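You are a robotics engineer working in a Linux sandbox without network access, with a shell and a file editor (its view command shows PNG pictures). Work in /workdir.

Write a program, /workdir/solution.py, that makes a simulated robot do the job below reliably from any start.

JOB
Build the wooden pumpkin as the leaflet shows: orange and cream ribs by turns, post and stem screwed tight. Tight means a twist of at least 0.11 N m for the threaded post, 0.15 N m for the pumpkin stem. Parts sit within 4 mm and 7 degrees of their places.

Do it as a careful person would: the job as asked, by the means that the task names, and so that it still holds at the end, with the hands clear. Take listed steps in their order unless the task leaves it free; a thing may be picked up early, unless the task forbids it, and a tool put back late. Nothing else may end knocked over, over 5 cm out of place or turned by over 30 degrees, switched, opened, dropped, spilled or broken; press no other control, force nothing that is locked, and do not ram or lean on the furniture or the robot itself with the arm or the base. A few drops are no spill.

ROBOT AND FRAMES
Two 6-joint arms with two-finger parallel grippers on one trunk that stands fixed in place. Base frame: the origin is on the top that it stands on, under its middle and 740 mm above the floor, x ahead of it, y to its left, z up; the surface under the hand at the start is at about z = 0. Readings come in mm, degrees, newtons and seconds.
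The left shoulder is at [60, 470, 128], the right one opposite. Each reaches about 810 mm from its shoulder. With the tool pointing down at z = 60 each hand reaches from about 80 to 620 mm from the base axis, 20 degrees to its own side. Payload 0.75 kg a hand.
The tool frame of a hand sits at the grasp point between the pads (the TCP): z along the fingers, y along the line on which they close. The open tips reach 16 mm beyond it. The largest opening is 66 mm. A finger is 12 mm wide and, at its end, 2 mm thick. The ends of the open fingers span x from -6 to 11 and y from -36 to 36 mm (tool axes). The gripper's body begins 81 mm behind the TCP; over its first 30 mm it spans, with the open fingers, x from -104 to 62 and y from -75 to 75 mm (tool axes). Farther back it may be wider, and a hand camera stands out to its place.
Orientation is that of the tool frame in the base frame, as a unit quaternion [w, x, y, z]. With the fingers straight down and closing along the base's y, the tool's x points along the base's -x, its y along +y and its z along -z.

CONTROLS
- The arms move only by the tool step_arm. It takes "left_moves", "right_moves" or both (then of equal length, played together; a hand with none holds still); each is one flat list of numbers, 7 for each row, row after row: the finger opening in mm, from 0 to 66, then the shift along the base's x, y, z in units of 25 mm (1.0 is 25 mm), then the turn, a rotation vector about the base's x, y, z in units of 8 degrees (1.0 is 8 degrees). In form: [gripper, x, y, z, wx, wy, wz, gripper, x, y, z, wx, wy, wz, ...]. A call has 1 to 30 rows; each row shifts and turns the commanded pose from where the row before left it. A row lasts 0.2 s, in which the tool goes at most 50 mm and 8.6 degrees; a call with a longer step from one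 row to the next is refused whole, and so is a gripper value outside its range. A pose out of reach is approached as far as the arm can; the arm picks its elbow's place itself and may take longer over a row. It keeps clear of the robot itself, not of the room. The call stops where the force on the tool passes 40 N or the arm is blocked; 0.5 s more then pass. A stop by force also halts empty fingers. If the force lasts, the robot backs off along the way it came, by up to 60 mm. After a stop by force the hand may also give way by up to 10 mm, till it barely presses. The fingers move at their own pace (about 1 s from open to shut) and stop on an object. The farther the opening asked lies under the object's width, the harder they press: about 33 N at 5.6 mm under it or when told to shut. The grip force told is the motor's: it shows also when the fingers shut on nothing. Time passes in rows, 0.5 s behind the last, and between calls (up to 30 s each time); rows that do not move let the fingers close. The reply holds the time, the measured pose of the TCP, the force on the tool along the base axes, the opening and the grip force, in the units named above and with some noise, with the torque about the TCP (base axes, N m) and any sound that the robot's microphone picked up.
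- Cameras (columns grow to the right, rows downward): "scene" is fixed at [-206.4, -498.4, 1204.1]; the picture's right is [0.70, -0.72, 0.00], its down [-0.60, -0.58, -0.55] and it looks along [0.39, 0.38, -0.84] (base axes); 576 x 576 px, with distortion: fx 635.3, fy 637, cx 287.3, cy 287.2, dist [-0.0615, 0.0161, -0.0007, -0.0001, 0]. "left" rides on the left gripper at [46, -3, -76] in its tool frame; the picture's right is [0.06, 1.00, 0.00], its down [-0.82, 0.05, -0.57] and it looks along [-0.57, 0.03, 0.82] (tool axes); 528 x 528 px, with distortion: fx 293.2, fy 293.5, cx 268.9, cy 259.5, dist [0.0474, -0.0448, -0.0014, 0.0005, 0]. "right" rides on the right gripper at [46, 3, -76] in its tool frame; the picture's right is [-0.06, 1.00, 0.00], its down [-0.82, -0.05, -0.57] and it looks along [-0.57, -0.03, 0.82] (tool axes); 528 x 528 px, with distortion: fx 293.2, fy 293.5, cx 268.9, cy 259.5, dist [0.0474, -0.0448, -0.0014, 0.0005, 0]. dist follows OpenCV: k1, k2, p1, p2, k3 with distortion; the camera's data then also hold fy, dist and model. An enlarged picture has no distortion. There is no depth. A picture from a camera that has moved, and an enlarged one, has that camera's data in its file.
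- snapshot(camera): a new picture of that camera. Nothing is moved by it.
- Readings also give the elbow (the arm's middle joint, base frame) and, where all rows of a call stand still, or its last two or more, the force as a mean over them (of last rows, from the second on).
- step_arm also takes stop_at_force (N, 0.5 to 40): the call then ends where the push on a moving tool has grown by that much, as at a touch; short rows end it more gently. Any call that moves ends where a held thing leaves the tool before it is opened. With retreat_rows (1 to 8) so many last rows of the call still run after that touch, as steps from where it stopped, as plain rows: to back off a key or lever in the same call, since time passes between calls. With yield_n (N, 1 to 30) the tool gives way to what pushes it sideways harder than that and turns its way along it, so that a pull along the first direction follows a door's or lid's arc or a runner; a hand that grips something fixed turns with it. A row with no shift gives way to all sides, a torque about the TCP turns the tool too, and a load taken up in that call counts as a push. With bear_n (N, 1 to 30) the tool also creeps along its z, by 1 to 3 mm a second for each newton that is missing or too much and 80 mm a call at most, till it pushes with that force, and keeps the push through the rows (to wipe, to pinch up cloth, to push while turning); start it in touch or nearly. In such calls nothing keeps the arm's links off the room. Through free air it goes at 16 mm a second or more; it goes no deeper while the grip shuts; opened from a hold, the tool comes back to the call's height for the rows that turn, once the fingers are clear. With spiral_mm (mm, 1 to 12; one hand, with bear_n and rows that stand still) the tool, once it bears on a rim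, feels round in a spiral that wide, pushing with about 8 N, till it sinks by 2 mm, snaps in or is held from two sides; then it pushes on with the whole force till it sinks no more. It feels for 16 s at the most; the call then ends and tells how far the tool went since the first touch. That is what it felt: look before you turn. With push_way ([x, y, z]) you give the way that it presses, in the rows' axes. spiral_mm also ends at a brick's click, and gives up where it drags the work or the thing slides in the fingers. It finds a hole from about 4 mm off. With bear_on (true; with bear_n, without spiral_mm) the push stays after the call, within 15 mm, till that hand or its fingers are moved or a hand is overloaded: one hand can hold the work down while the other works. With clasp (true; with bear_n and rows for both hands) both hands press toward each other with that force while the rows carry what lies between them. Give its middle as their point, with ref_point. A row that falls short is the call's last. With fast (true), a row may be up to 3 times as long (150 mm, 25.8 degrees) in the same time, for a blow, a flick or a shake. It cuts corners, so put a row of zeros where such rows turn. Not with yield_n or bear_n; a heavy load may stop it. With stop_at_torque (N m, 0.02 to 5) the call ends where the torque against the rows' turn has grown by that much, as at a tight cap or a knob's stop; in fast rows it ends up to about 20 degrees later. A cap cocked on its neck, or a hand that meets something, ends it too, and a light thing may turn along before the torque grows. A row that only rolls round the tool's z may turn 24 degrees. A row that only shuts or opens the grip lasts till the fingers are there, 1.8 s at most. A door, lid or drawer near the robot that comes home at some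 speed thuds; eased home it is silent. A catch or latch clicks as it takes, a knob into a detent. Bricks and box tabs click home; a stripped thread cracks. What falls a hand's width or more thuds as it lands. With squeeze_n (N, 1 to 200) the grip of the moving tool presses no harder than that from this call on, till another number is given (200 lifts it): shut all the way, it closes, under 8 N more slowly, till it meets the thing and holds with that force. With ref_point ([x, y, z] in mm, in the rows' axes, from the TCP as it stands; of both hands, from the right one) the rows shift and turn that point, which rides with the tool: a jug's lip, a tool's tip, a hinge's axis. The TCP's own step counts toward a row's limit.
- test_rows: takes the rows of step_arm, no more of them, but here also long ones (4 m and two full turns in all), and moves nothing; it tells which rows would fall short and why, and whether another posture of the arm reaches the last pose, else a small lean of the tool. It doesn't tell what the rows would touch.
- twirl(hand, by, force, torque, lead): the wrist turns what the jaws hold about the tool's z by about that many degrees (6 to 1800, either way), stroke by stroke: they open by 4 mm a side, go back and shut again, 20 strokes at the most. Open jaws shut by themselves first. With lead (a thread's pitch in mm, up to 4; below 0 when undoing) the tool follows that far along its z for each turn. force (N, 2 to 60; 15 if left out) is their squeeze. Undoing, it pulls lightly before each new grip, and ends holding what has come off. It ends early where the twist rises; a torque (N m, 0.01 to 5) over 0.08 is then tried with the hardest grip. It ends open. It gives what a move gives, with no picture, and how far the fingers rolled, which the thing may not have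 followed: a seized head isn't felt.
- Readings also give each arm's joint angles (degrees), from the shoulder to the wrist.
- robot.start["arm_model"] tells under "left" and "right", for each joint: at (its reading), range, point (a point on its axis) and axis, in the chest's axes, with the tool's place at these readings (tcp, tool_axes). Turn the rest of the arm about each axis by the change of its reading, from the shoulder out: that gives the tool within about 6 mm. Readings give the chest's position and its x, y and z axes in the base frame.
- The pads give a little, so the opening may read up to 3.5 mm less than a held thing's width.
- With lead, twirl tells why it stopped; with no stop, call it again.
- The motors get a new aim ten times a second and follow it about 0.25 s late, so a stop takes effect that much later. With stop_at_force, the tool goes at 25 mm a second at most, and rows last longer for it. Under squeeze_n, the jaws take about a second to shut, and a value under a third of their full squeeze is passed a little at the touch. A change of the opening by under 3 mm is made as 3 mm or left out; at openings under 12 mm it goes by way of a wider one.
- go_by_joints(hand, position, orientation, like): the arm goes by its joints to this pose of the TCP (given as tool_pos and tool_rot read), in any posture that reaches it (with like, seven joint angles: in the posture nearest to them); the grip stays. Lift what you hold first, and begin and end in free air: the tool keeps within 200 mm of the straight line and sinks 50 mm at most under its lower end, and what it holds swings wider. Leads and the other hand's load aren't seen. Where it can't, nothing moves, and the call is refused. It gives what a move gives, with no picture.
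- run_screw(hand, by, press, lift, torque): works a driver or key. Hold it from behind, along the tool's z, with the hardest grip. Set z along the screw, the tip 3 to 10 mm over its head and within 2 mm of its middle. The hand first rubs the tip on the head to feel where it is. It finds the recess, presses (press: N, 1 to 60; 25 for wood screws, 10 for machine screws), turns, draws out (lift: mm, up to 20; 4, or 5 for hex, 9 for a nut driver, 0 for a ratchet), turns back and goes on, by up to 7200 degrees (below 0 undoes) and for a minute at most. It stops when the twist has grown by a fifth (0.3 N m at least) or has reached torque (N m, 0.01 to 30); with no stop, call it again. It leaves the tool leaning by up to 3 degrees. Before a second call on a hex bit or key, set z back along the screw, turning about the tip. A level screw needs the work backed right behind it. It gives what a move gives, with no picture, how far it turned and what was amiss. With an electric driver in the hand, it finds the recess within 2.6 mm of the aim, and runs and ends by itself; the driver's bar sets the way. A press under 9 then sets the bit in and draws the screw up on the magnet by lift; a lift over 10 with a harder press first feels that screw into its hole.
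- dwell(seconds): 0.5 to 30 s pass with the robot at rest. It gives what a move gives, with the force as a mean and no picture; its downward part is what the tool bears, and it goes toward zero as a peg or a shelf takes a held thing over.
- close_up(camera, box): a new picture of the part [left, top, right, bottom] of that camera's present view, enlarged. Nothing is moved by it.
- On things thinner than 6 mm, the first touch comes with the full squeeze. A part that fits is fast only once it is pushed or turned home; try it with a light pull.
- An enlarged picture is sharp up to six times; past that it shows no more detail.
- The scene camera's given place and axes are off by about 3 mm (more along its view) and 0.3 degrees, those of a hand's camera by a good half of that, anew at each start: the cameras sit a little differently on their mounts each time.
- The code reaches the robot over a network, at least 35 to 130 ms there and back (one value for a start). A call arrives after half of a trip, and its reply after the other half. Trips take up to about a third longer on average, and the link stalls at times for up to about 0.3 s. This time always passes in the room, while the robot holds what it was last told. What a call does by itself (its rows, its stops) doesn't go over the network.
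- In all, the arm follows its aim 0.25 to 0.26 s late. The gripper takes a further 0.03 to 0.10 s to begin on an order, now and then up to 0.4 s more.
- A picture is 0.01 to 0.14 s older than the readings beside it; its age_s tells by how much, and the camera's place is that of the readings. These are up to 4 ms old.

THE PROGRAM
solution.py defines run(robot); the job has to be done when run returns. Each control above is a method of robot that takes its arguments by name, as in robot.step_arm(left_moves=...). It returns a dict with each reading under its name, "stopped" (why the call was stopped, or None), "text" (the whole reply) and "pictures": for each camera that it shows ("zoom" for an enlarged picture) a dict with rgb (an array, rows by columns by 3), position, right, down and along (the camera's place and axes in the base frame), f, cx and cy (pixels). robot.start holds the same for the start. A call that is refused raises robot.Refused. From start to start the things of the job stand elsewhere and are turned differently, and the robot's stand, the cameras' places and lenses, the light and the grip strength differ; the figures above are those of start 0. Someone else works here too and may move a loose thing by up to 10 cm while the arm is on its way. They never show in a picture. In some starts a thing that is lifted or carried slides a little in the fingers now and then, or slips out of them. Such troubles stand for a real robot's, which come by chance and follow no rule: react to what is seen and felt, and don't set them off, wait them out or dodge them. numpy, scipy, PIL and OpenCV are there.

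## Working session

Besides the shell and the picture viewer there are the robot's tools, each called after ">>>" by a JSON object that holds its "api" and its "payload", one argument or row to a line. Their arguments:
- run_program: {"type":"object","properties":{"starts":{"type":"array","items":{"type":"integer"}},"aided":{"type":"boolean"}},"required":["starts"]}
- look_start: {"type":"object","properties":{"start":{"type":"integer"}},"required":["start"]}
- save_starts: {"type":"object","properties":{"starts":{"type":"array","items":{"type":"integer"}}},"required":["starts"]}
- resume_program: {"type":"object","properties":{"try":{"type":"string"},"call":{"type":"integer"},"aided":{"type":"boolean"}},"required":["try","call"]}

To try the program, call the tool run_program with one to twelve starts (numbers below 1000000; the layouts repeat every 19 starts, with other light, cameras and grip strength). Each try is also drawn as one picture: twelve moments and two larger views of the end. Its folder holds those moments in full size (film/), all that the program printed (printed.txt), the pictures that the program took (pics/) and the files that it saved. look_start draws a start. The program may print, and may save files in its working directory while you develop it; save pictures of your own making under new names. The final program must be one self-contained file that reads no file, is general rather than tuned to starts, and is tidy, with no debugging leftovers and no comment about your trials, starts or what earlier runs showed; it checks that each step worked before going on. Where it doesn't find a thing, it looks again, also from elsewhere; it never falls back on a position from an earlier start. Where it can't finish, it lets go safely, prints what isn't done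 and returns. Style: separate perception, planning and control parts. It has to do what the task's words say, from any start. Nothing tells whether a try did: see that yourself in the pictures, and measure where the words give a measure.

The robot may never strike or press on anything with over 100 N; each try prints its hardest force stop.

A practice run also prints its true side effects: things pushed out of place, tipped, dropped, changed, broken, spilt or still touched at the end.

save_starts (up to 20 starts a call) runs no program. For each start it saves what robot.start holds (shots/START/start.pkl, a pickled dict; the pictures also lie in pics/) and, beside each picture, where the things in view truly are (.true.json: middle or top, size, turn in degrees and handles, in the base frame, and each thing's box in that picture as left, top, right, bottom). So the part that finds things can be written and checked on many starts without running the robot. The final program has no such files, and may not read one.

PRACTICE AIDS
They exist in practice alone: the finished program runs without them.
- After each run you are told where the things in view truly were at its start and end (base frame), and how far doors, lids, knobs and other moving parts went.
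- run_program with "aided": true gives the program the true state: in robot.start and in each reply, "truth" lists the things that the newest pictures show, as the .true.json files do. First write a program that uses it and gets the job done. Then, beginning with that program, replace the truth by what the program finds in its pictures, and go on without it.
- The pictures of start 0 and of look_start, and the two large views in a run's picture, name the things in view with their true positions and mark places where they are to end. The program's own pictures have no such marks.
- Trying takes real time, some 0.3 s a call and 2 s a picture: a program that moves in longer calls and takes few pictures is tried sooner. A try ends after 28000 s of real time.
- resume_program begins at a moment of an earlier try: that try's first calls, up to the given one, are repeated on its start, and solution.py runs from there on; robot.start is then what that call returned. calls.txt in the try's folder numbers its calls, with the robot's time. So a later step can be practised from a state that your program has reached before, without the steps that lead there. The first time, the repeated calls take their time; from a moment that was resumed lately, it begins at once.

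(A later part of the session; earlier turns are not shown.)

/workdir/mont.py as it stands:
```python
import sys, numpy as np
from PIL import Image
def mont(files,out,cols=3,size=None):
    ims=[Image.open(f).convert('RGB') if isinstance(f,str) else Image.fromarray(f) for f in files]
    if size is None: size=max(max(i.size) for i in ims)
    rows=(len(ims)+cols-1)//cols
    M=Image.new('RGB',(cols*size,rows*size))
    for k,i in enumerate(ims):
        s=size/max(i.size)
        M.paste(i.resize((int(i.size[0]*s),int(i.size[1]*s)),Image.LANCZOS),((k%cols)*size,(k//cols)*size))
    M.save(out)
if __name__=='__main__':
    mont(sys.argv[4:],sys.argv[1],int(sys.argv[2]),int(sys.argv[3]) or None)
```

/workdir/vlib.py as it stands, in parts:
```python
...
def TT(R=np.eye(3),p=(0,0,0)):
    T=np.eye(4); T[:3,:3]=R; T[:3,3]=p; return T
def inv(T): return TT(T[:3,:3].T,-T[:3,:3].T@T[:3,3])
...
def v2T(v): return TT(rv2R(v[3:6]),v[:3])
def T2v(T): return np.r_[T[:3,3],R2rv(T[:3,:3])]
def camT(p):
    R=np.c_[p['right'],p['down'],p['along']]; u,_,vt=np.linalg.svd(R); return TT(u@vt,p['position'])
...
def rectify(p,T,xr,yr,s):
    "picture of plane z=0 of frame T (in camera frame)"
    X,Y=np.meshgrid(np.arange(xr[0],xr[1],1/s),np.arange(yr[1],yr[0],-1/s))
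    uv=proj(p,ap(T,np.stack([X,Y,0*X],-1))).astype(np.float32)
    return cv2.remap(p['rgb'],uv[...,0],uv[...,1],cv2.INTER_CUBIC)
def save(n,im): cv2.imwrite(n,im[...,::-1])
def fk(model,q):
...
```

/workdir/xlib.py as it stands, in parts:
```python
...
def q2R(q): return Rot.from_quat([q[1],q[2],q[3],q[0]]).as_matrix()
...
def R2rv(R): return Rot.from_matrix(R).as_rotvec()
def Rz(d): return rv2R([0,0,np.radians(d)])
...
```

View /workdir/v/a.png

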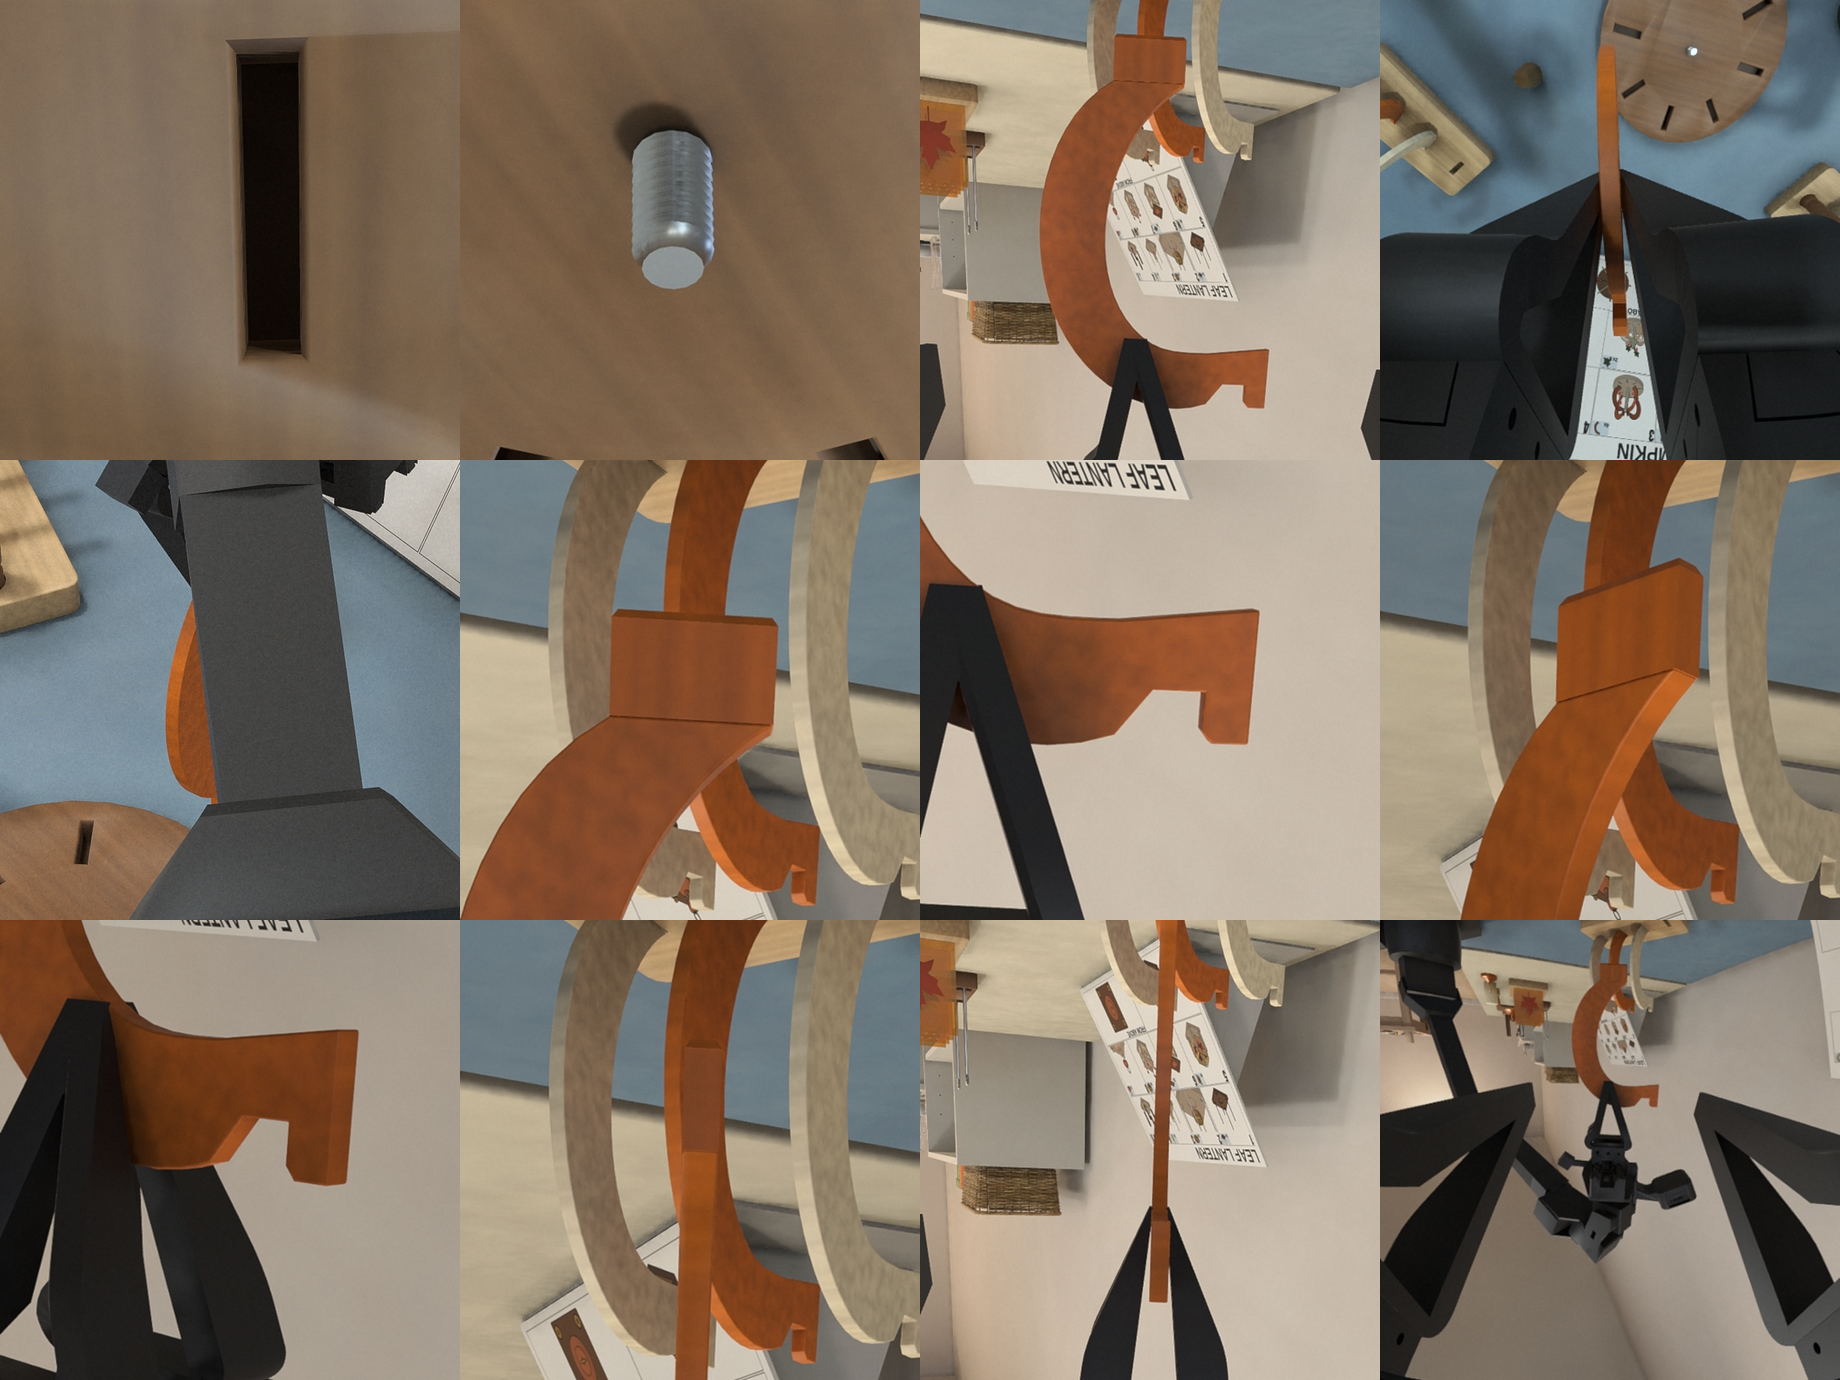

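View /workdir/v/b.png

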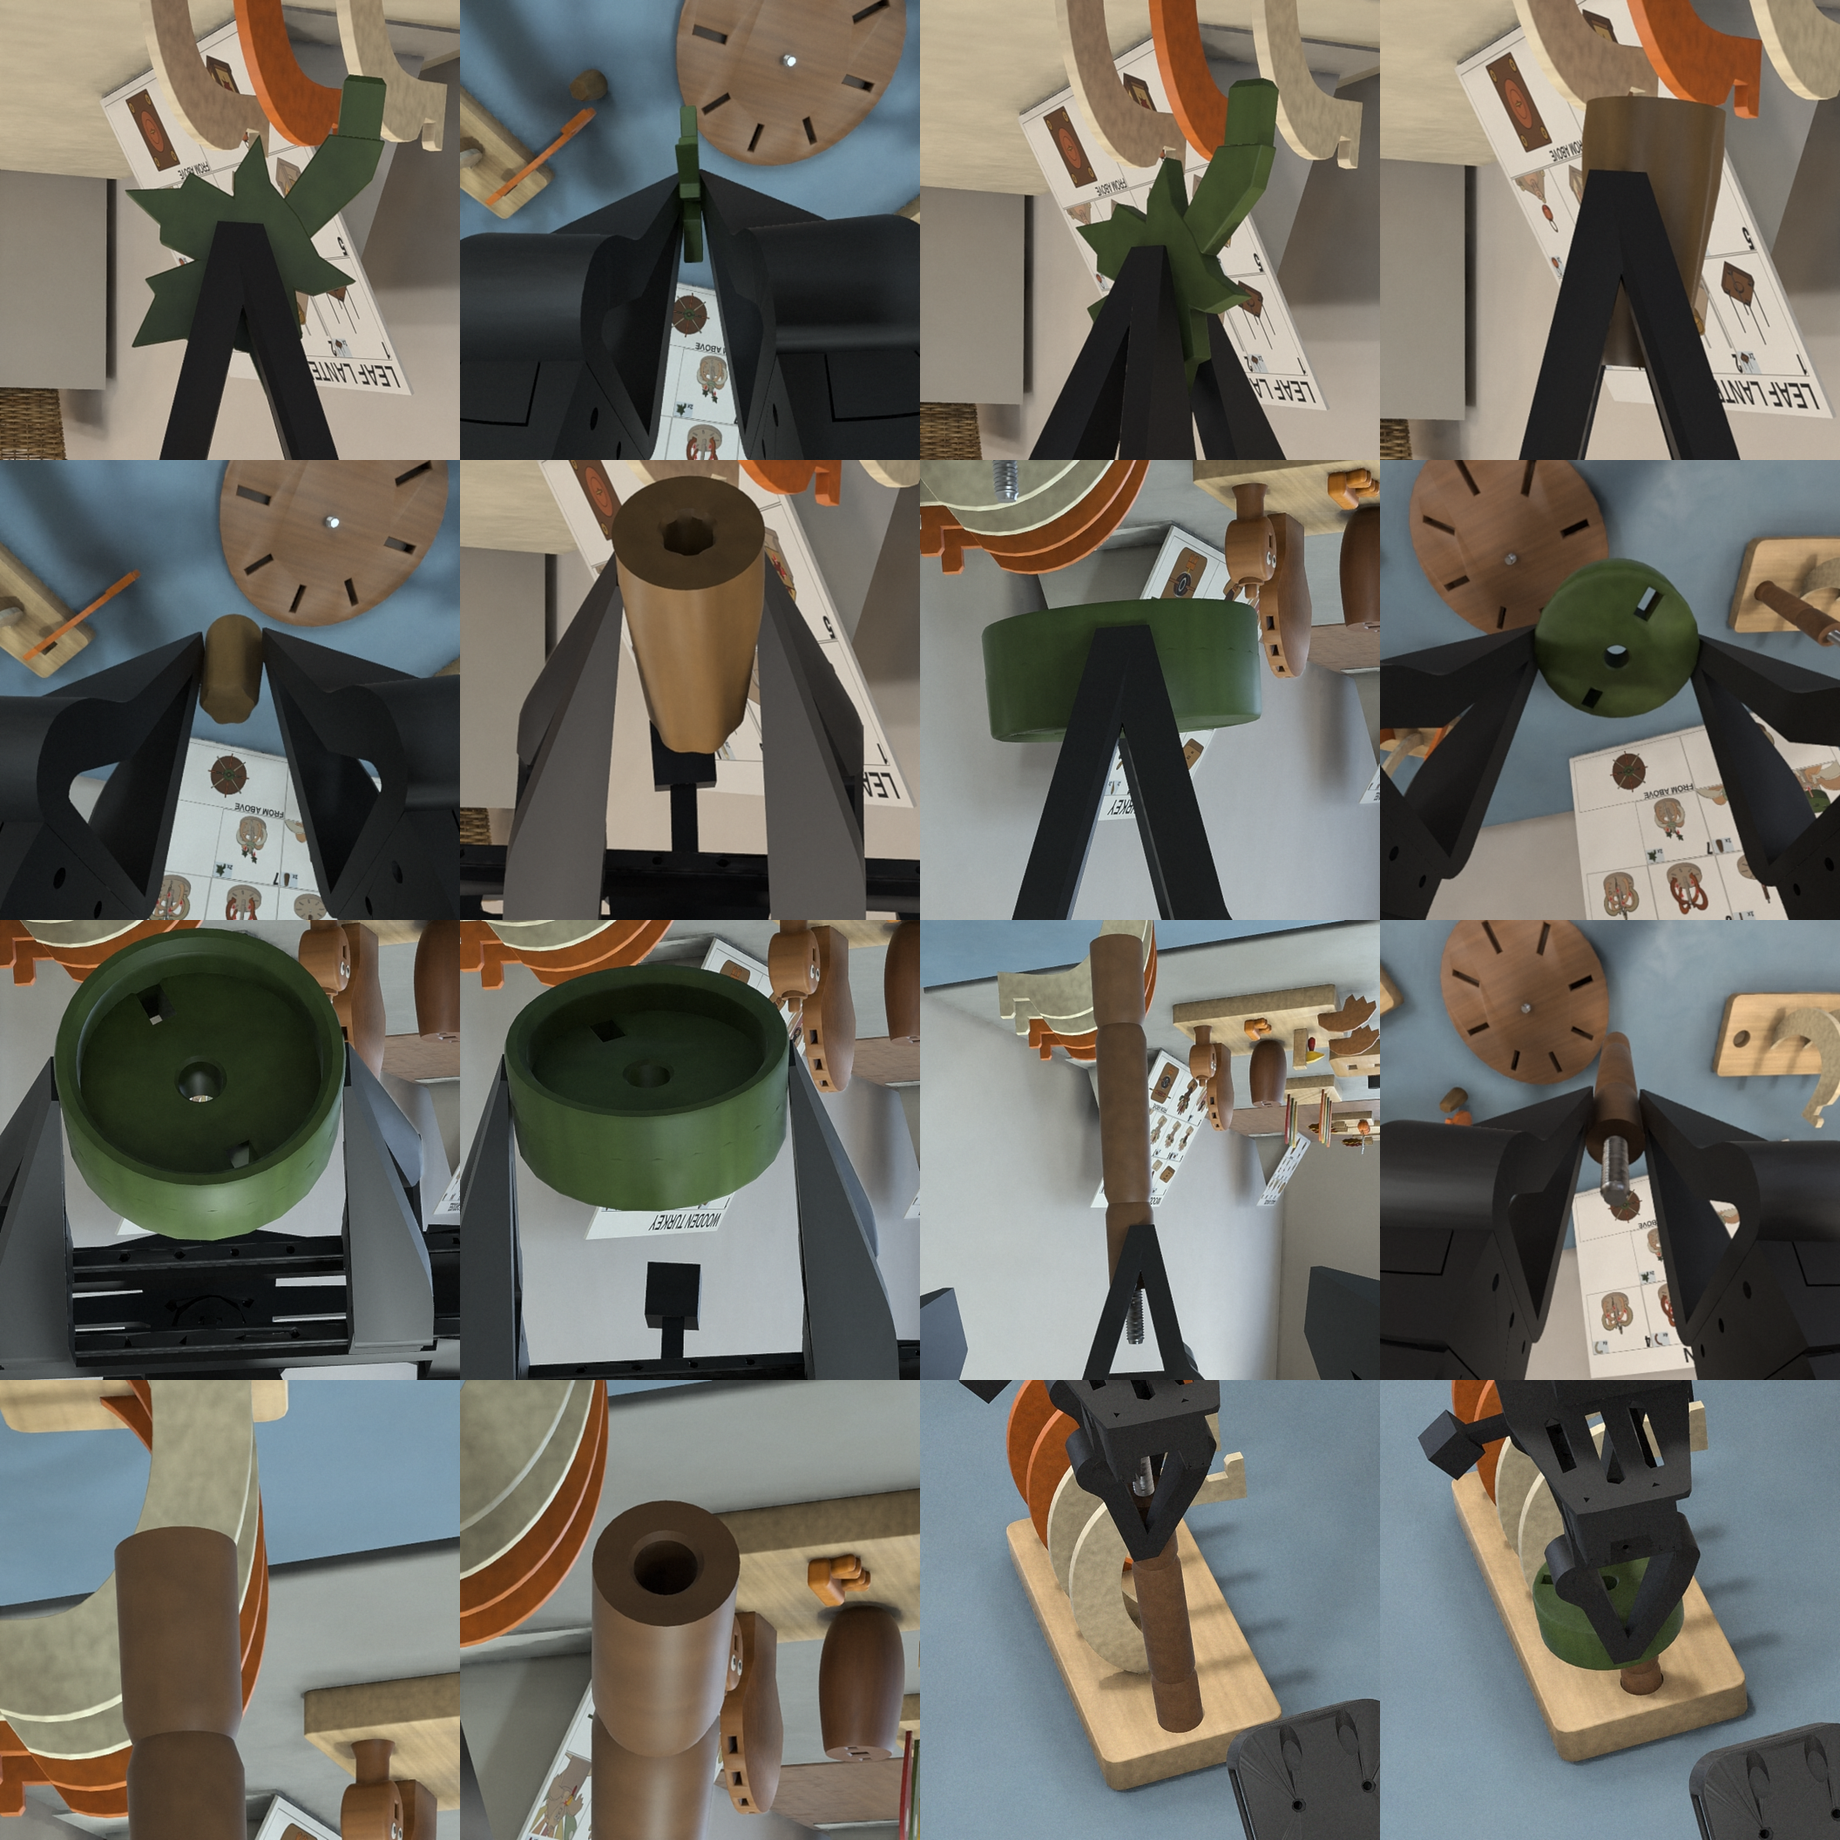

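```bash
cd /workdir; python3 -c "
import pickle
from mont import mont
S=[pickle.load(open(f'shots/{i}/start.pkl','rb')) for i in range(19)]
mont([s['pictures']['scene']['rgb'] for s in S[6:]]+[S[i]['pictures']['right']['rgb'] for i in (2,7)],'v/a.png',5,380)
for i,s in enumerate(S):
    p=s['pictures']; print(i,p['scene']['position'],p['scene']['f'],p['left']['f'],p['right']['f'],p['right']['cx'],p['right']['rgb'].shape,s['left_tool_pos'],s['right_tool_pos'],s['chest position'],s['left_opening'],s['arm_model']['left']['point'][1])
"
cat > m2.py <<'EOF'
from vlib import *
L=pickle.load(open('runs/004_start1/log.pkl','rb')); P=[l for l in L if 'pic' in l]; Ts=pickle.load(open('v/m1.pkl','rb'))
M=pickle.load(open('shots/1/start.pkl','rb'))['arm_model']['right']
B=TT(Rz(-87),[252,-18,24]); CH=TT(p=[0,0,128])
D=[(l,T) for l,T in zip(P,Ts) if T is not None]; D=D[:-24:12]+D[-24:]
for l,T in D[::3]:
    st=l['state']; W=TT(q2R(st['right_tool_rot']),st['right_tool_pos']); F=CH@fk(M,st['right_joint angles'])[0]
    print(np.round(T2v(inv(F)@W)*[1,1,1,57,57,57],2), np.round(T2v(inv(W)@camT(l['pic']))*[1,1,1,57,57,57],2))
def model(v,l,mode):
    st=l['state']; W=TT(q2R(st['right_tool_rot']),st['right_tool_pos']); q=np.array(st['right_joint angles']); F,pts,ax=fk(M,q)
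    dq=np.zeros(7); dq[[0,1,3,4,5,6]]=v[:6]
    if mode>0:
        tip=F[:3,3]; com=[0,.4*pts[2]+.6*(pts[4]+tip)/2,(pts[4]*2+tip)/3,(pts[4]+tip)/2,(pts[4]+tip)/2]
        for j,k in((1,1),(2,3),(3,4),(4,5)): dq[k]+=v[18+j]*np.cross(com[j]-pts[j],[0,0,-1])@ax[j]/300
    E=CH@fk(M,q+dq)[0]@inv(CH@F)
    return E@W@v2T(v[6:12]*[1,1,1,.0175,.0175,.0175])@inv(W)@camT(l['pic'])
for mode,ts,bs in((0,.2,.01),(0,3,.01),(1,.2,.01),(1,3,.01),(1,3,1)):
    def f(v):
        Bt=B@v2T(v[12:18]*[1,1,1,.0175,.0175,.0175])
        r=[T2v(inv(inv(model(v,l,mode))@Bt)@T)*[1,1,1,57*3,57*3,57*3] for l,T in D]
        return np.r_[np.ravel(r),.3*v/np.r_[[3]*6,2,2,2,ts,ts,ts,.5,.5,.5,bs,bs,.5,[2]*5]]
    r=least_squares(f,np.zeros(23)); res=r.fun[:6*len(D)].reshape(-1,6)
    print(mode,ts,np.round(r.x,2),np.round(res.std(0)/[1,1,1,3,3,3],2))
EOF
python3 m2.py
```

```text
0 [-206.4 -498.4 1204.1] 635.3 293.2 293.2 268.9 (528, 528, 3) [410.7, 432.3, 245.1] [287.3, -0.1, 220.3] [-0.1, 0.1, 127.9] 66.0 [60.0, 470.0, 0.0]
1 [ -74.4 -567.3  863.3] 510.9 293.2 293.2 268.9 (528, 528, 3) [296.3, 356.9, 315.8] [394.9, -469.7, 202.3] [-0.0, 0.1, 128.0] 66.0 [60.0, 470.0, 0.0]
2 [119.4 551.8 879.3] 538.7 293.2 293.2 268.9 (528, 528, 3) [302.2, 290.6, 301.0] [394.8, -470.3, 202.0] [-0.1, 0.2, 128.1] 66.0 [60.0, 470.0, 0.0]
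3 [-23.1 410.5 930.8] 511.2 293.2 293.2 268.9 (528, 528, 3) [318.7, 356.7, 262.2] [394.8, -469.6, 202.4] [-0.0, 0.2, 128.0] 65.9 [60.0, 470.0, 0.0]
4 [-122.8 -431.3  905.4] 485.1 293.2 293.2 268.9 (528, 528, 3) [296.8, 430.5, 255.1] [394.6, -470.3, 202.2] [-0.0, 0.0, 127.9] 65.9 [60.0, 470.0, 0.0]
5 [ -24.6 -490.4  887.2] 461.7 293.2 293.2 268.9 (528, 528, 3) [312.3, 397.0, 281.4] [287.4, 4.2, 219.9] [0.0, 0.2, 128.2] 66.1 [60.0, 470.0, 0.0]
6 [ 185.7 -527.4  928.4] 499.0 293.2 293.2 268.9 (528, 528, 3) [305.0, 286.5, 267.0] [286.6, -4.6, 220.2] [-0.1, -0.1, 128.0] 66.0 [60.0, 470.0, 0.0]
7 [-250.  -502.7  820.8] 473.3 293.2 293.2 268.9 (528, 528, 3) [344.2, 440.9, 293.6] [394.6, -470.0, 201.9] [0.0, 0.0, 128.0] 66.0 [60.0, 470.0, 0.0]
8 [-107.7 -481.7  878.5] 498.3 293.2 293.2 268.9 (528, 528, 3) [308.8, 379.1, 345.9] [394.5, -470.0, 202.0] [-0.0, -0.0, 127.9] 65.9 [60.0, 470.0, 0.0]
9 [-105.9  427.5  884.2] 485.3 293.2 293.2 268.9 (528, 528, 3) [351.9, 414.0, 321.0] [285.5, -16.6, 221.0] [-0.2, -0.1, 128.0] 66.0 [60.0, 470.0, 0.0]
10 [-594.3 1060.  1212.2] 716.2 293.2 293.2 268.9 (528, 528, 3) [344.9, 430.5, 277.4] [287.8, -0.3, 222.7] [-0.2, -0.1, 127.9] 66.0 [60.0, 470.0, 0.0]
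11 [ -30.3 -463.1  918.7] 448.9 293.2 293.2 268.9 (528, 528, 3) [318.7, 323.8, 285.4] [394.5, -470.2, 202.2] [0.2, -0.1, 128.0] 66.0 [60.0, 470.0, 0.0]
12 [-105.5  468.7  846.2] 466.2 293.2 293.2 268.9 (528, 528, 3) [339.9, 407.9, 262.0] [394.4, -469.4, 201.9] [0.1, -0.1, 128.0] 66.1 [60.0, 470.0, 0.0]
13 [ -493.3 -1255.7  1003.6] 716.2 293.2 293.2 268.9 (528, 528, 3) [350.9, 437.1, 252.9] [394.5, -469.8, 201.9] [-0.0, 0.2, 128.0] 65.9 [60.0, 470.0, 0.0]
14 [-50.7 475.3 941.7] 487.8 293.2 293.2 268.9 (528, 528, 3) [381.2, 465.9, 301.2] [395.1, -468.8, 202.4] [0.0, -0.0, 128.0] 65.9 [60.0, 470.0, 0.0]
15 [ -445.4 -1167.   1163.1] 716.2 293.2 293.2 268.9 (528, 528, 3) [284.7, 307.6, 335.1] [394.7, -469.4, 202.1] [0.0, -0.1, 128.0] 65.9 [60.0, 470.0, 0.0]
16 [ -267.1 -1204.5  1288.9] 716.2 293.2 293.2 268.9 (528, 528, 3) [393.7, 438.5, 259.9] [394.8, -470.1, 202.5] [-0.1, 0.1, 128.1] 66.0 [60.0, 470.0, 0.0]
17 [  69.7 -527.6  970. ] 512.2 293.2 293.2 268.9 (528, 528, 3) [272.4, 318.1, 304.0] [394.5, -470.1, 202.0] [-0.0, -0.1, 128.0] 66.1 [60.0, 470.0, 0.0]
18 [   4.9 -551.4  916.7] 465.8 293.2 293.2 268.9 (528, 528, 3) [286.9, 305.3, 323.8] [394.7, -470.4, 202.2] [0.0, -0.1, 127.8] 66.1 [60.0, 470.0, 0.0]
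[-0.16 -0.35 -0.33  0.06  0.01  0.02] [ 46.76   2.89 -75.68 -26.72 -28.37  89.73]
[ 0.1   0.03 -0.23 -0.09 -0.02  0.05] [ 46.51   2.85 -76.36 -26.56 -28.42  89.77]
[-0.04  0.01 -0.59  0.05 -0.06 -0.05] [ 46.59   2.7  -76.52 -26.66 -28.26  89.81]
[ 0.04  0.42 -0.22  0.06 -0.09 -0.03] [ 46.45   2.82 -76.52 -26.6  -28.3   89.76]
[-0.52  0.23 -0.13 -0.02 -0.11 -0.03] [ 46.2    2.83 -76.14 -26.9  -28.27  89.78]
[ 0.54  0.   -0.16 -0.1   0.07  0.12] [ 46.02   3.67 -76.23 -26.86 -28.61  89.52]
[-0.03  0.1   0.23 -0.09  0.1  -0.04] [ 46.55   3.38 -76.58 -26.63 -28.51  89.72]
[-0.29  0.25  0.15 -0.    0.05  0.08] [ 46.59   2.7  -77.03 -26.58 -28.25  89.69]
[-0.19 -0.29 -0.24  0.14 -0.1   0.1 ] [ 46.62   2.93 -76.75 -26.69 -28.29  89.85]
[-0.48  0.24  0.45 -0.13  0.   -0.  ] [ 46.27   3.01 -76.9  -26.68 -28.17  89.67]
[ 0.15 -0.04 -0.66  0.01  0.17 -0.06] [ 46.76   3.15 -76.64 -26.75 -28.26  89.91]
[-0.13  0.37 -0.03  0.05 -0.05  0.  ] [ 46.39   2.68 -76.47 -26.65 -28.39  89.68]
0 0.2 [ 0.66  0.   -0.09 -1.92  0.07 -0.63  0.33  0.31  0.39 -0.15 -0.29  0.02
  1.41 -0.7   0.28  0.01  0.   -0.13  0.    0.    0.    0.    0.  ] [0.4  0.59 0.55 0.26 0.17 0.11]
0 3 [ 0.66  0.01 -0.09 -1.92  0.07 -2.24  0.33  0.31  0.38 -0.15 -0.3   1.62
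  1.42 -0.71  0.26  0.01  0.   -0.12  0.    0.    0.    0.    0.  ] [0.4  0.59 0.55 0.26 0.17 0.11]
1 0.2 [ 0.66  0.31 -0.51 -1.89  0.13 -0.64  0.27  0.19  1.26 -0.13 -0.32  0.02
  0.91 -0.46 -0.7   0.    0.   -0.11 -0.   -0.18  0.27  0.96 -0.  ] [0.37 0.58 0.49 0.24 0.19 0.11]
1 3 [ 0.66  0.32 -0.51 -1.9   0.13 -2.44  0.28  0.19  1.26 -0.13 -0.32  1.81
  0.91 -0.46 -0.72  0.    0.   -0.11  0.   -0.18  0.27  0.96  0.  ] [0.37 0.57 0.49 0.24 0.19 0.11]
1 3 [ 0.69  0.12 -0.63 -1.94  0.03 -2.57  0.32  0.28  1.83 -0.08 -0.35  1.93
  0.42 -0.21  0.07  0.2   0.21 -0.07 -0.   -0.19  0.46  0.85  0.08] [0.37 0.57 0.49 0.23 0.2  0.11]
```

View /workdir/v/a.png

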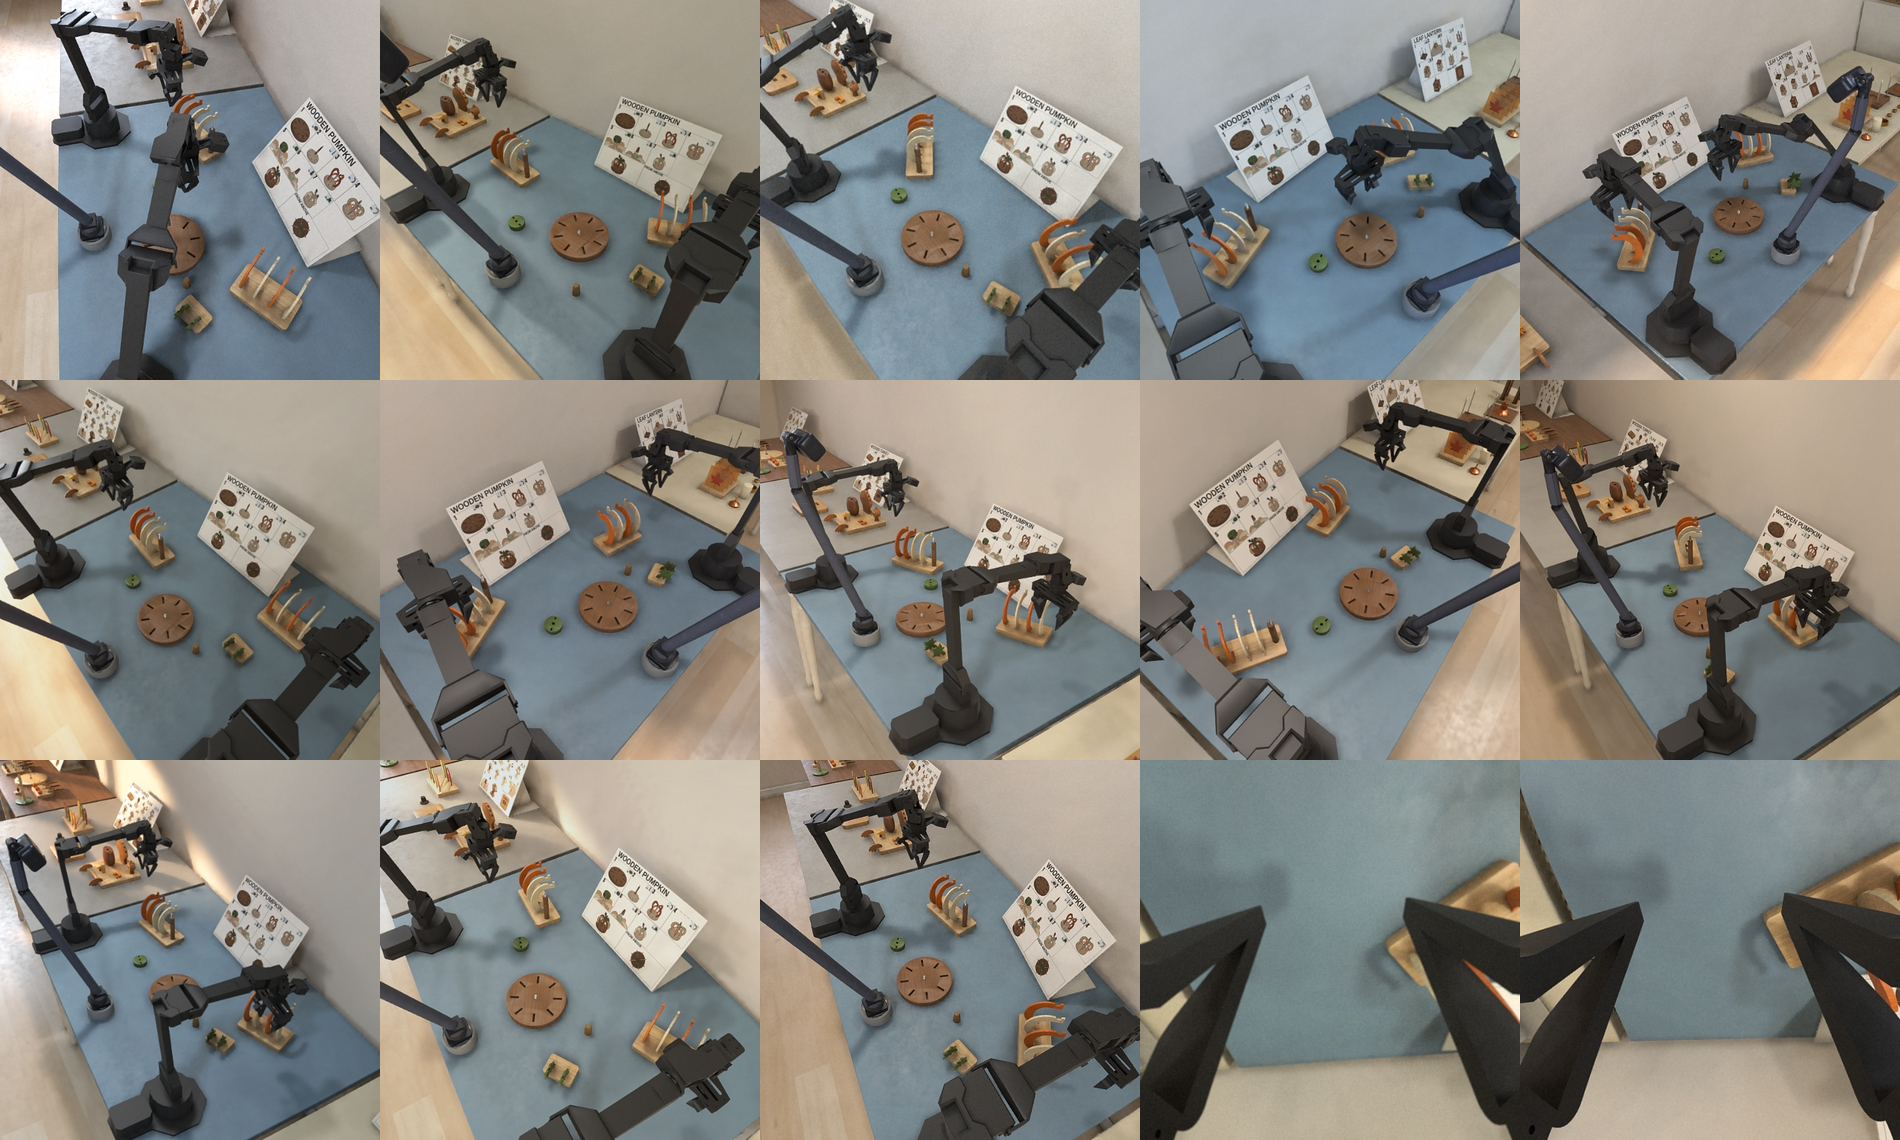

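```bash
cd /workdir; cat >> vlib.py <<'EOF'
IDX=[0,1,3,4,5,6]
CH=TT(p=[0,0,128])
def ik(M,T,q0):
    q=np.array(q0,float)
    for i in range(20):
        F,pts,ax=fk(M,q); F=CH@F; pts=pts+[0,0,128]
        e=np.r_[T[:3,3]-F[:3,3],R2rv(T[:3,:3]@F[:3,:3].T)]
        J=np.r_[np.cross(ax,F[:3,3]-pts).T,ax.T]
        q[IDX]+=np.degrees(np.linalg.solve(J,e))
        if np.abs(e).max()<1e-5: break
    return q
EOF
cat > m3.py <<'EOF'
from vlib import *
np.set_printoptions(linewidth=200,suppress=True,formatter={'float':lambda v:f'{v:5.2f}'})
L=pickle.load(open('runs/004_start1/log.pkl','rb')); S=pickle.load(open('shots/1/start.pkl','rb'))
M=S['arm_model']['right']; W0=TT(q2R(S['right_tool_rot']),S['right_tool_pos']); MT=inv(W0)@camT(S['pictures']['right'])
print(MT)
prev=None
for i,l in enumerate(L[:150]):
    if 'pic' not in l: continue
    q0=l['state']['right_joint angles']; q=ik(M,camT(l['pic'])@inv(MT),q0); c=l['cmd']['right']; qc=ik(M,TT(c[1],c[0]),q0)
    if prev is not None: print(i,'e',(qc-q)[IDX],'dq',(q-prev[0])[IDX],'dc',(qc-prev[1])[IDX])
    prev=q,qc
EOF
python3 m3.py
```

```text
[[-0.06 -0.82 -0.57 46.85]
 [ 1.00 -0.05 -0.04  2.42]
 [ 0.00 -0.58  0.82 -76.58]
 [ 0.00  0.00  0.00  1.00]]
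6 e [ 0.54 -0.74 -0.36 -0.17  0.30 -0.16] dq [ 0.05 -0.08  0.09  0.01 -0.07 -0.01] dc [-0.18  0.12 -0.18 -0.00  0.06 -0.18]
8 e [ 0.36 -0.60 -0.53 -0.17  0.36 -0.29] dq [ 0.01 -0.01 -0.01  0.00  0.01 -0.05] dc [-0.18  0.12 -0.18 -0.00  0.06 -0.18]
10 e [ 0.15 -0.40 -0.76 -0.16  0.44 -0.25] dq [ 0.03 -0.07  0.04 -0.01 -0.02 -0.21] dc [-0.18  0.13 -0.19 -0.00  0.06 -0.18]
12 e [-0.02 -0.27 -0.95 -0.16  0.46 -0.39] dq [-0.00 -0.01 -0.00  0.00  0.04 -0.04] dc [-0.18  0.13 -0.19 -0.00  0.06 -0.18]
14 e [-0.11 -0.13 -1.03 -0.19  0.36 -0.31] dq [-0.09 -0.01 -0.11  0.02  0.16 -0.25] dc [-0.18  0.13 -0.19 -0.00  0.06 -0.18]
16 e [-0.11 -0.02 -0.90 -0.15  0.24 -0.33] dq [-0.17  0.02 -0.32 -0.04  0.18 -0.16] dc [-0.18  0.13 -0.19 -0.00  0.06 -0.18]
18 e [-0.21  0.13 -0.97 -0.17  0.30 -0.40] dq [-0.07 -0.03 -0.12  0.02  0.01 -0.10] dc [-0.18  0.13 -0.19 -0.00  0.06 -0.18]
20 e [-0.03  0.22 -1.08 -0.18  0.29 -0.23] dq [-0.35  0.05 -0.08  0.01  0.07 -0.34] dc [-0.17  0.13 -0.19 -0.00  0.06 -0.17]
22 e [ 0.14  0.09 -0.86 -0.18  0.24 -0.07] dq [ 0.01  0.00 -0.03 -0.00 -0.01  0.01] dc [ 0.17 -0.13  0.19  0.00 -0.06  0.17]
24 e [ 0.31 -0.04 -0.67 -0.18  0.18  0.11] dq [-0.00 -0.00  0.00  0.00 -0.01 -0.00] dc [ 0.18 -0.13  0.19  0.00 -0.06  0.18]
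26 e [ 0.48 -0.16 -0.47 -0.18  0.20  0.25] dq [ 0.01 -0.00 -0.01  0.00 -0.08  0.04] dc [ 0.18 -0.13  0.19  0.00 -0.06  0.18]
28 e [ 0.50 -0.31 -0.28 -0.19  0.19  0.23] dq [ 0.16  0.01 -0.01  0.01 -0.05  0.19] dc [ 0.18 -0.13  0.19  0.00 -0.06  0.18]
30 e [ 0.49 -0.39 -0.22 -0.17  0.17  0.21] dq [ 0.19 -0.04  0.13 -0.02 -0.05  0.20] dc [ 0.18 -0.13  0.19  0.00 -0.06  0.18]
32 e [ 0.48 -0.50 -0.15 -0.18  0.22  0.14] dq [ 0.19 -0.02  0.12  0.00 -0.11  0.24] dc [ 0.18 -0.13  0.19  0.00 -0.06  0.18]
34 e [ 0.46 -0.61 -0.06 -0.18  0.16  0.11] dq [ 0.20 -0.01  0.09  0.00  0.00  0.21] dc [ 0.18 -0.12  0.18  0.00 -0.06  0.18]
36 e [ 0.47 -0.71 -0.05 -0.17  0.23  0.14] dq [ 0.17 -0.02  0.18 -0.01 -0.12  0.15] dc [ 0.18 -0.12  0.18  0.00 -0.06  0.18]
38 e [ 0.56 -0.87 -0.09 -0.17  0.16  0.22] dq [ 0.08  0.04  0.21  0.00  0.00  0.10] dc [ 0.18 -0.12  0.18  0.00 -0.06  0.18]
40 e [ 0.61 -0.80 -0.28 -0.20  0.25  0.30] dq [ 0.13 -0.20  0.38  0.03 -0.14  0.10] dc [ 0.18 -0.12  0.18  0.00 -0.06  0.18]
42 e [ 0.62 -0.90 -0.11 -0.19  0.20  0.32] dq [ 0.17 -0.02  0.01 -0.01 -0.01  0.16] dc [ 0.18 -0.12  0.18  0.00 -0.06  0.18]
44 e [ 0.59 -0.83 -0.12 -0.19  0.16  0.31] dq [ 0.21 -0.19  0.18 -0.00 -0.01  0.19] dc [ 0.18 -0.12  0.18  0.00 -0.06  0.18]
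46 e [ 0.40 -0.66 -0.47 -0.19  0.28  0.13] dq [ 0.00 -0.05  0.18 -0.00 -0.07 -0.00] dc [-0.18  0.12 -0.18 -0.00  0.06 -0.18]
48 e [ 0.21 -0.52 -0.65 -0.19  0.33 -0.06] dq [ 0.01 -0.01  0.00  0.00  0.00  0.01] dc [-0.18  0.12 -0.18 -0.00  0.06 -0.18]
50 e [ 0.04 -0.38 -0.84 -0.19  0.39 -0.23] dq [-0.01 -0.03  0.02  0.00 -0.00 -0.01] dc [-0.18  0.12 -0.18 -0.00  0.06 -0.18]
52 e [-0.12 -0.23 -0.99 -0.20  0.25 -0.32] dq [-0.02 -0.03 -0.04  0.01  0.20 -0.10] dc [-0.18  0.12 -0.18 -0.00  0.06 -0.18]
54 e [-0.04  0.04 -1.04 -0.19  0.24 -0.24] dq [-0.00  0.01 -0.35 -0.01  0.15  0.00] dc [ 0.08  0.27 -0.40  0.00  0.13  0.08]
56 e [ 0.07  0.35 -1.00 -0.20  0.19 -0.14] dq [-0.03 -0.03 -0.44  0.01  0.18 -0.02] dc [ 0.08  0.28 -0.41  0.00  0.13  0.08]
58 e [ 0.13  0.48 -1.10 -0.18  0.34 -0.07] dq [ 0.02  0.14 -0.31 -0.02 -0.02  0.02] dc [ 0.08  0.28 -0.41  0.00  0.13  0.08]
60 e [ 0.21  0.52 -1.08 -0.19  0.27 -0.00] dq [-0.00  0.24 -0.43  0.01  0.20  0.01] dc [ 0.08  0.28 -0.41  0.00  0.13  0.08]
62 e [ 0.28  0.45 -0.95 -0.18  0.25  0.08] dq [ 0.01  0.35 -0.55 -0.01  0.16 -0.00] dc [ 0.08  0.28 -0.42  0.00  0.14  0.08]
64 e [ 0.35  0.43 -0.86 -0.19  0.17  0.15] dq [ 0.01  0.29 -0.51  0.02  0.22  0.01] dc [ 0.08  0.28 -0.42  0.00  0.14  0.08]
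66 e [ 0.45  0.52 -1.05 -0.19  0.23  0.24] dq [-0.02  0.20 -0.23 -0.00  0.08 -0.02] dc [ 0.08  0.28 -0.42  0.00  0.14  0.08]
68 e [ 0.50  0.39 -0.96 -0.19  0.22  0.27] dq [ 0.02  0.41 -0.52  0.00  0.15  0.05] dc [ 0.08  0.28 -0.42  0.00  0.14  0.08]
70 e [ 0.41  0.12 -0.55 -0.20  0.09  0.18] dq [ 0.01 -0.01  0.02  0.00 -0.01  0.01] dc [-0.08 -0.28  0.42 -0.00 -0.14 -0.08]
72 e [ 0.34 -0.17 -0.36 -0.20  0.23  0.10] dq [-0.00  0.01  0.23  0.00 -0.28  0.00] dc [-0.08 -0.28  0.42 -0.00 -0.14 -0.08]
74 e [ 0.26 -0.48 -0.30 -0.19  0.30  0.01] dq [ 0.00  0.03  0.35 -0.00 -0.21  0.01] dc [-0.08 -0.28  0.42 -0.00 -0.14 -0.08]
76 e [ 0.18 -0.74 -0.22 -0.19  0.25 -0.08] dq [-0.00 -0.02  0.33 -0.00 -0.08  0.01] dc [-0.08 -0.28  0.42 -0.00 -0.14 -0.08]
78 e [ 0.11 -0.98 -0.03 -0.19  0.14 -0.12] dq [-0.00 -0.03  0.23 -0.01 -0.03 -0.03] dc [-0.08 -0.28  0.41 -0.00 -0.13 -0.08]
80 e [ 0.02 -0.95 -0.13 -0.19  0.20 -0.21] dq [ 0.01 -0.31  0.50  0.01 -0.20  0.01] dc [-0.08 -0.28  0.41 -0.00 -0.13 -0.08]
82 e [-0.06 -0.94 -0.30 -0.19  0.40 -0.31] dq [ 0.00 -0.29  0.58 -0.00 -0.33  0.02] dc [-0.08 -0.28  0.41 -0.00 -0.13 -0.08]
84 e [-0.14 -1.04 -0.05 -0.19  0.28 -0.39] dq [-0.00 -0.18  0.16  0.01 -0.01  0.00] dc [-0.08 -0.27  0.40 -0.00 -0.13 -0.08]
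86 e [-0.16 -0.86 -0.42 -0.19  0.48 -0.34] dq [-0.05 -0.45  0.77 -0.01 -0.32 -0.13] dc [-0.08 -0.27  0.40 -0.00 -0.13 -0.08]
88 e [-0.05 -0.93 -0.21 -0.19  0.32 -0.29] dq [-0.20 -0.20  0.19  0.00  0.04 -0.12] dc [-0.08 -0.27  0.40 -0.00 -0.13 -0.08]
90 e [-0.12 -0.88 -0.19 -0.21  0.21 -0.33] dq [-0.01 -0.32  0.38  0.02 -0.02 -0.04] dc [-0.08 -0.27  0.40 -0.00 -0.12 -0.08]
92 e [-0.19 -0.81 -0.30 -0.20  0.27 -0.42] dq [-0.01 -0.34  0.50 -0.01 -0.18  0.00] dc [-0.08 -0.27  0.39 -0.00 -0.12 -0.08]
94 e [-0.09 -0.48 -0.71 -0.20  0.38 -0.33] dq [-0.01 -0.06  0.02  0.00  0.01 -0.01] dc [ 0.08  0.27 -0.39  0.00  0.12  0.08]
96 e [-0.01 -0.20 -1.10 -0.20  0.40 -0.25] dq [ 0.00 -0.01 -0.01 -0.00  0.10  0.00] dc [ 0.08  0.27 -0.40  0.00  0.12  0.08]
98 e [ 0.07  0.08 -1.04 -0.19  0.35 -0.17] dq [-0.00 -0.01 -0.46 -0.01  0.18  0.00] dc [ 0.08  0.27 -0.40  0.00  0.13  0.08]
100 e [ 0.15  0.35 -1.22 -0.20  0.35 -0.08] dq [ 0.00  0.01 -0.21  0.01  0.14 -0.02] dc [ 0.08  0.27 -0.40  0.00  0.13  0.08]
102 e [ 0.13  0.31 -1.13 -0.20  0.42 -0.11] dq [ 0.01  0.00 -0.33  0.00  0.20  0.03] dc [-0.00 -0.03 -0.24  0.00  0.27 -0.00]
104 e [ 0.15  0.28 -1.30 -0.19  0.46 -0.08] dq [-0.01  0.01 -0.08 -0.01  0.23 -0.03] dc [-0.00 -0.03 -0.25  0.00  0.27 -0.00]
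106 e [ 0.12  0.27 -1.09 -0.19  0.38 -0.11] dq [ 0.03 -0.01 -0.46 -0.00  0.35  0.02] dc [-0.00 -0.03 -0.25  0.00  0.28 -0.00]
108 e [ 0.16  0.24 -1.15 -0.18  0.34 -0.08] dq [-0.04 -0.00 -0.19 -0.01  0.32 -0.03] dc [-0.00 -0.03 -0.25  0.00  0.28 -0.00]
110 e [ 0.11  0.18 -1.08 -0.20  0.39 -0.13] dq [ 0.05  0.04 -0.32  0.02  0.22  0.05] dc [-0.00 -0.02 -0.25  0.00  0.28 -0.00]
112 e [ 0.13  0.18 -1.14 -0.20  0.35 -0.10] dq [-0.03 -0.03 -0.19 -0.00  0.32 -0.03] dc [-0.00 -0.02 -0.25  0.00  0.28 -0.00]
114 e [ 0.14  0.13 -1.05 -0.20  0.35 -0.09] dq [-0.01  0.02 -0.35 -0.00  0.28 -0.01] dc [-0.00 -0.02 -0.26  0.00  0.28 -0.00]
116 e [ 0.13  0.09 -1.15 -0.20  0.46 -0.10] dq [ 0.01  0.02 -0.16 -0.00  0.17  0.01] dc [-0.00 -0.02 -0.26  0.00  0.28 -0.00]
118 e [ 0.14  0.10 -0.85 -0.19  0.17 -0.10] dq [-0.01  0.01 -0.04 -0.00  0.01 -0.01] dc [ 0.00  0.02  0.26 -0.00 -0.28  0.00]
120 e [ 0.15  0.10 -0.56 -0.19  0.22 -0.08] dq [-0.01  0.02 -0.03 -0.00 -0.32 -0.02] dc [ 0.00  0.02  0.26 -0.00 -0.28  0.00]
122 e [ 0.13  0.17 -0.40 -0.20  0.13 -0.10] dq [ 0.02 -0.05  0.09  0.00 -0.19  0.02] dc [ 0.00  0.02  0.25 -0.00 -0.28  0.00]
124 e [ 0.16  0.21 -0.65 -0.22  0.40 -0.06] dq [-0.03 -0.01  0.50  0.02 -0.55 -0.04] dc [ 0.00  0.02  0.25 -0.00 -0.28  0.00]
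126 e [ 0.13  0.18 -0.39 -0.20  0.31 -0.12] dq [ 0.03  0.06 -0.01 -0.02 -0.19  0.05] dc [ 0.00  0.03  0.25 -0.00 -0.28  0.00]
128 e [ 0.12  0.22 -0.43 -0.19  0.30 -0.13] dq [ 0.00 -0.01  0.29 -0.02 -0.27  0.01] dc [ 0.00  0.03  0.25 -0.00 -0.28  0.00]
130 e [ 0.16  0.26 -0.26 -0.19  0.23 -0.10] dq [-0.03 -0.01  0.07  0.00 -0.20 -0.02] dc [ 0.00  0.03  0.25 -0.00 -0.27  0.00]
132 e [ 0.13  0.32 -0.39 -0.20  0.30 -0.12] dq [ 0.02 -0.03  0.37  0.01 -0.34  0.02] dc [ 0.00  0.03  0.24 -0.00 -0.27  0.00]
134 e [ 0.11  0.31 -0.14 -0.20  0.21 -0.12] dq [ 0.02  0.04 -0.01 -0.00 -0.19 -0.00] dc [ 0.00  0.03  0.24 -0.00 -0.27  0.00]
136 e [ 0.13  0.31 -0.22 -0.20  0.23 -0.11] dq [-0.01  0.03  0.33  0.00 -0.29 -0.01] dc [ 0.00  0.03  0.24 -0.00 -0.27  0.00]
138 e [ 0.14  0.36 -0.32 -0.20  0.28 -0.09] dq [-0.01 -0.02  0.34 -0.00 -0.33 -0.02] dc [ 0.00  0.03  0.24 -0.00 -0.27  0.00]
140 e [ 0.13  0.36 -0.23 -0.20  0.25 -0.11] dq [ 0.01  0.04  0.15  0.01 -0.24  0.02] dc [ 0.00  0.04  0.24 -0.00 -0.27  0.00]
142 e [ 0.15  0.31 -0.55 -0.20  0.38 -0.11] dq [-0.02  0.01  0.08 -0.00  0.14  0.00] dc [-0.00 -0.04 -0.24  0.00  0.27 -0.00]
144 e [ 0.13  0.29 -0.78 -0.21  0.26 -0.12] dq [ 0.02 -0.01 -0.01  0.01  0.39  0.01] dc [-0.00 -0.03 -0.24  0.00  0.27 -0.00]
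146 e [ 0.13  0.25 -0.99 -0.21  0.38 -0.12] dq [ 0.00  0.01 -0.03  0.00  0.15 -0.00] dc [-0.00 -0.03 -0.24  0.00  0.27 -0.00]
148 e [ 0.17  0.17 -0.81 -0.21  0.34 -0.07] dq [-0.04  0.05 -0.42  0.00  0.32 -0.05] dc [-0.00 -0.03 -0.24  0.00  0.27 -0.00]
```

```bash
cd /workdir; cat > m4.py <<'EOF'
from vlib import *
L=pickle.load(open('runs/005_start1/log.pkl','rb')); P={l['tag']:l for l in L if 'pic' in l}
def grid(im,xr,yr,s,st=10):
    im=im.copy()
    for x in range(int(np.ceil(xr[0]/st))*st,int(xr[1]),st):
        u=int((x-xr[0])*s); im[:,u]=im[:,u]//2+(0,60,120); cv2.putText(im,str(x),(u+2,12),0,.4,(255,255,0))
    for y in range(int(np.ceil(yr[0]/st))*st+st,int(yr[1]),st):
        v=int((yr[1]-y)*s); im[v]=im[v]//2+(0,60,120); cv2.putText(im,str(y),(2,v-2),0,.4,(255,255,0))
    return im
def plane(tag,h='right',y=3):
    l=P[tag]; st=l['state']; W=TT(q2R(st[h+'_tool_rot']),st[h+'_tool_pos'])
    return inv(camT(l['pic']))@W@TT(np.array([[1,0,0],[0,0,1],[0,-1,0.]]),[0,y,0])
if __name__=='__main__':
    a=grid(rectify(P['rib_side']['pic'],plane('rib_side'),(-65,55),(-140,20),6),(-65,55),(-140,20),6)
    b=grid(rectify(P['leaf_side']['pic'],plane('leaf_side'),(-40,40),(-55,25),12),(-40,40),(-55,25),12,5)
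    save('v/a.png',np.hstack([a,b]))
EOF
python3 m4.py
```

```text
(no output)
```

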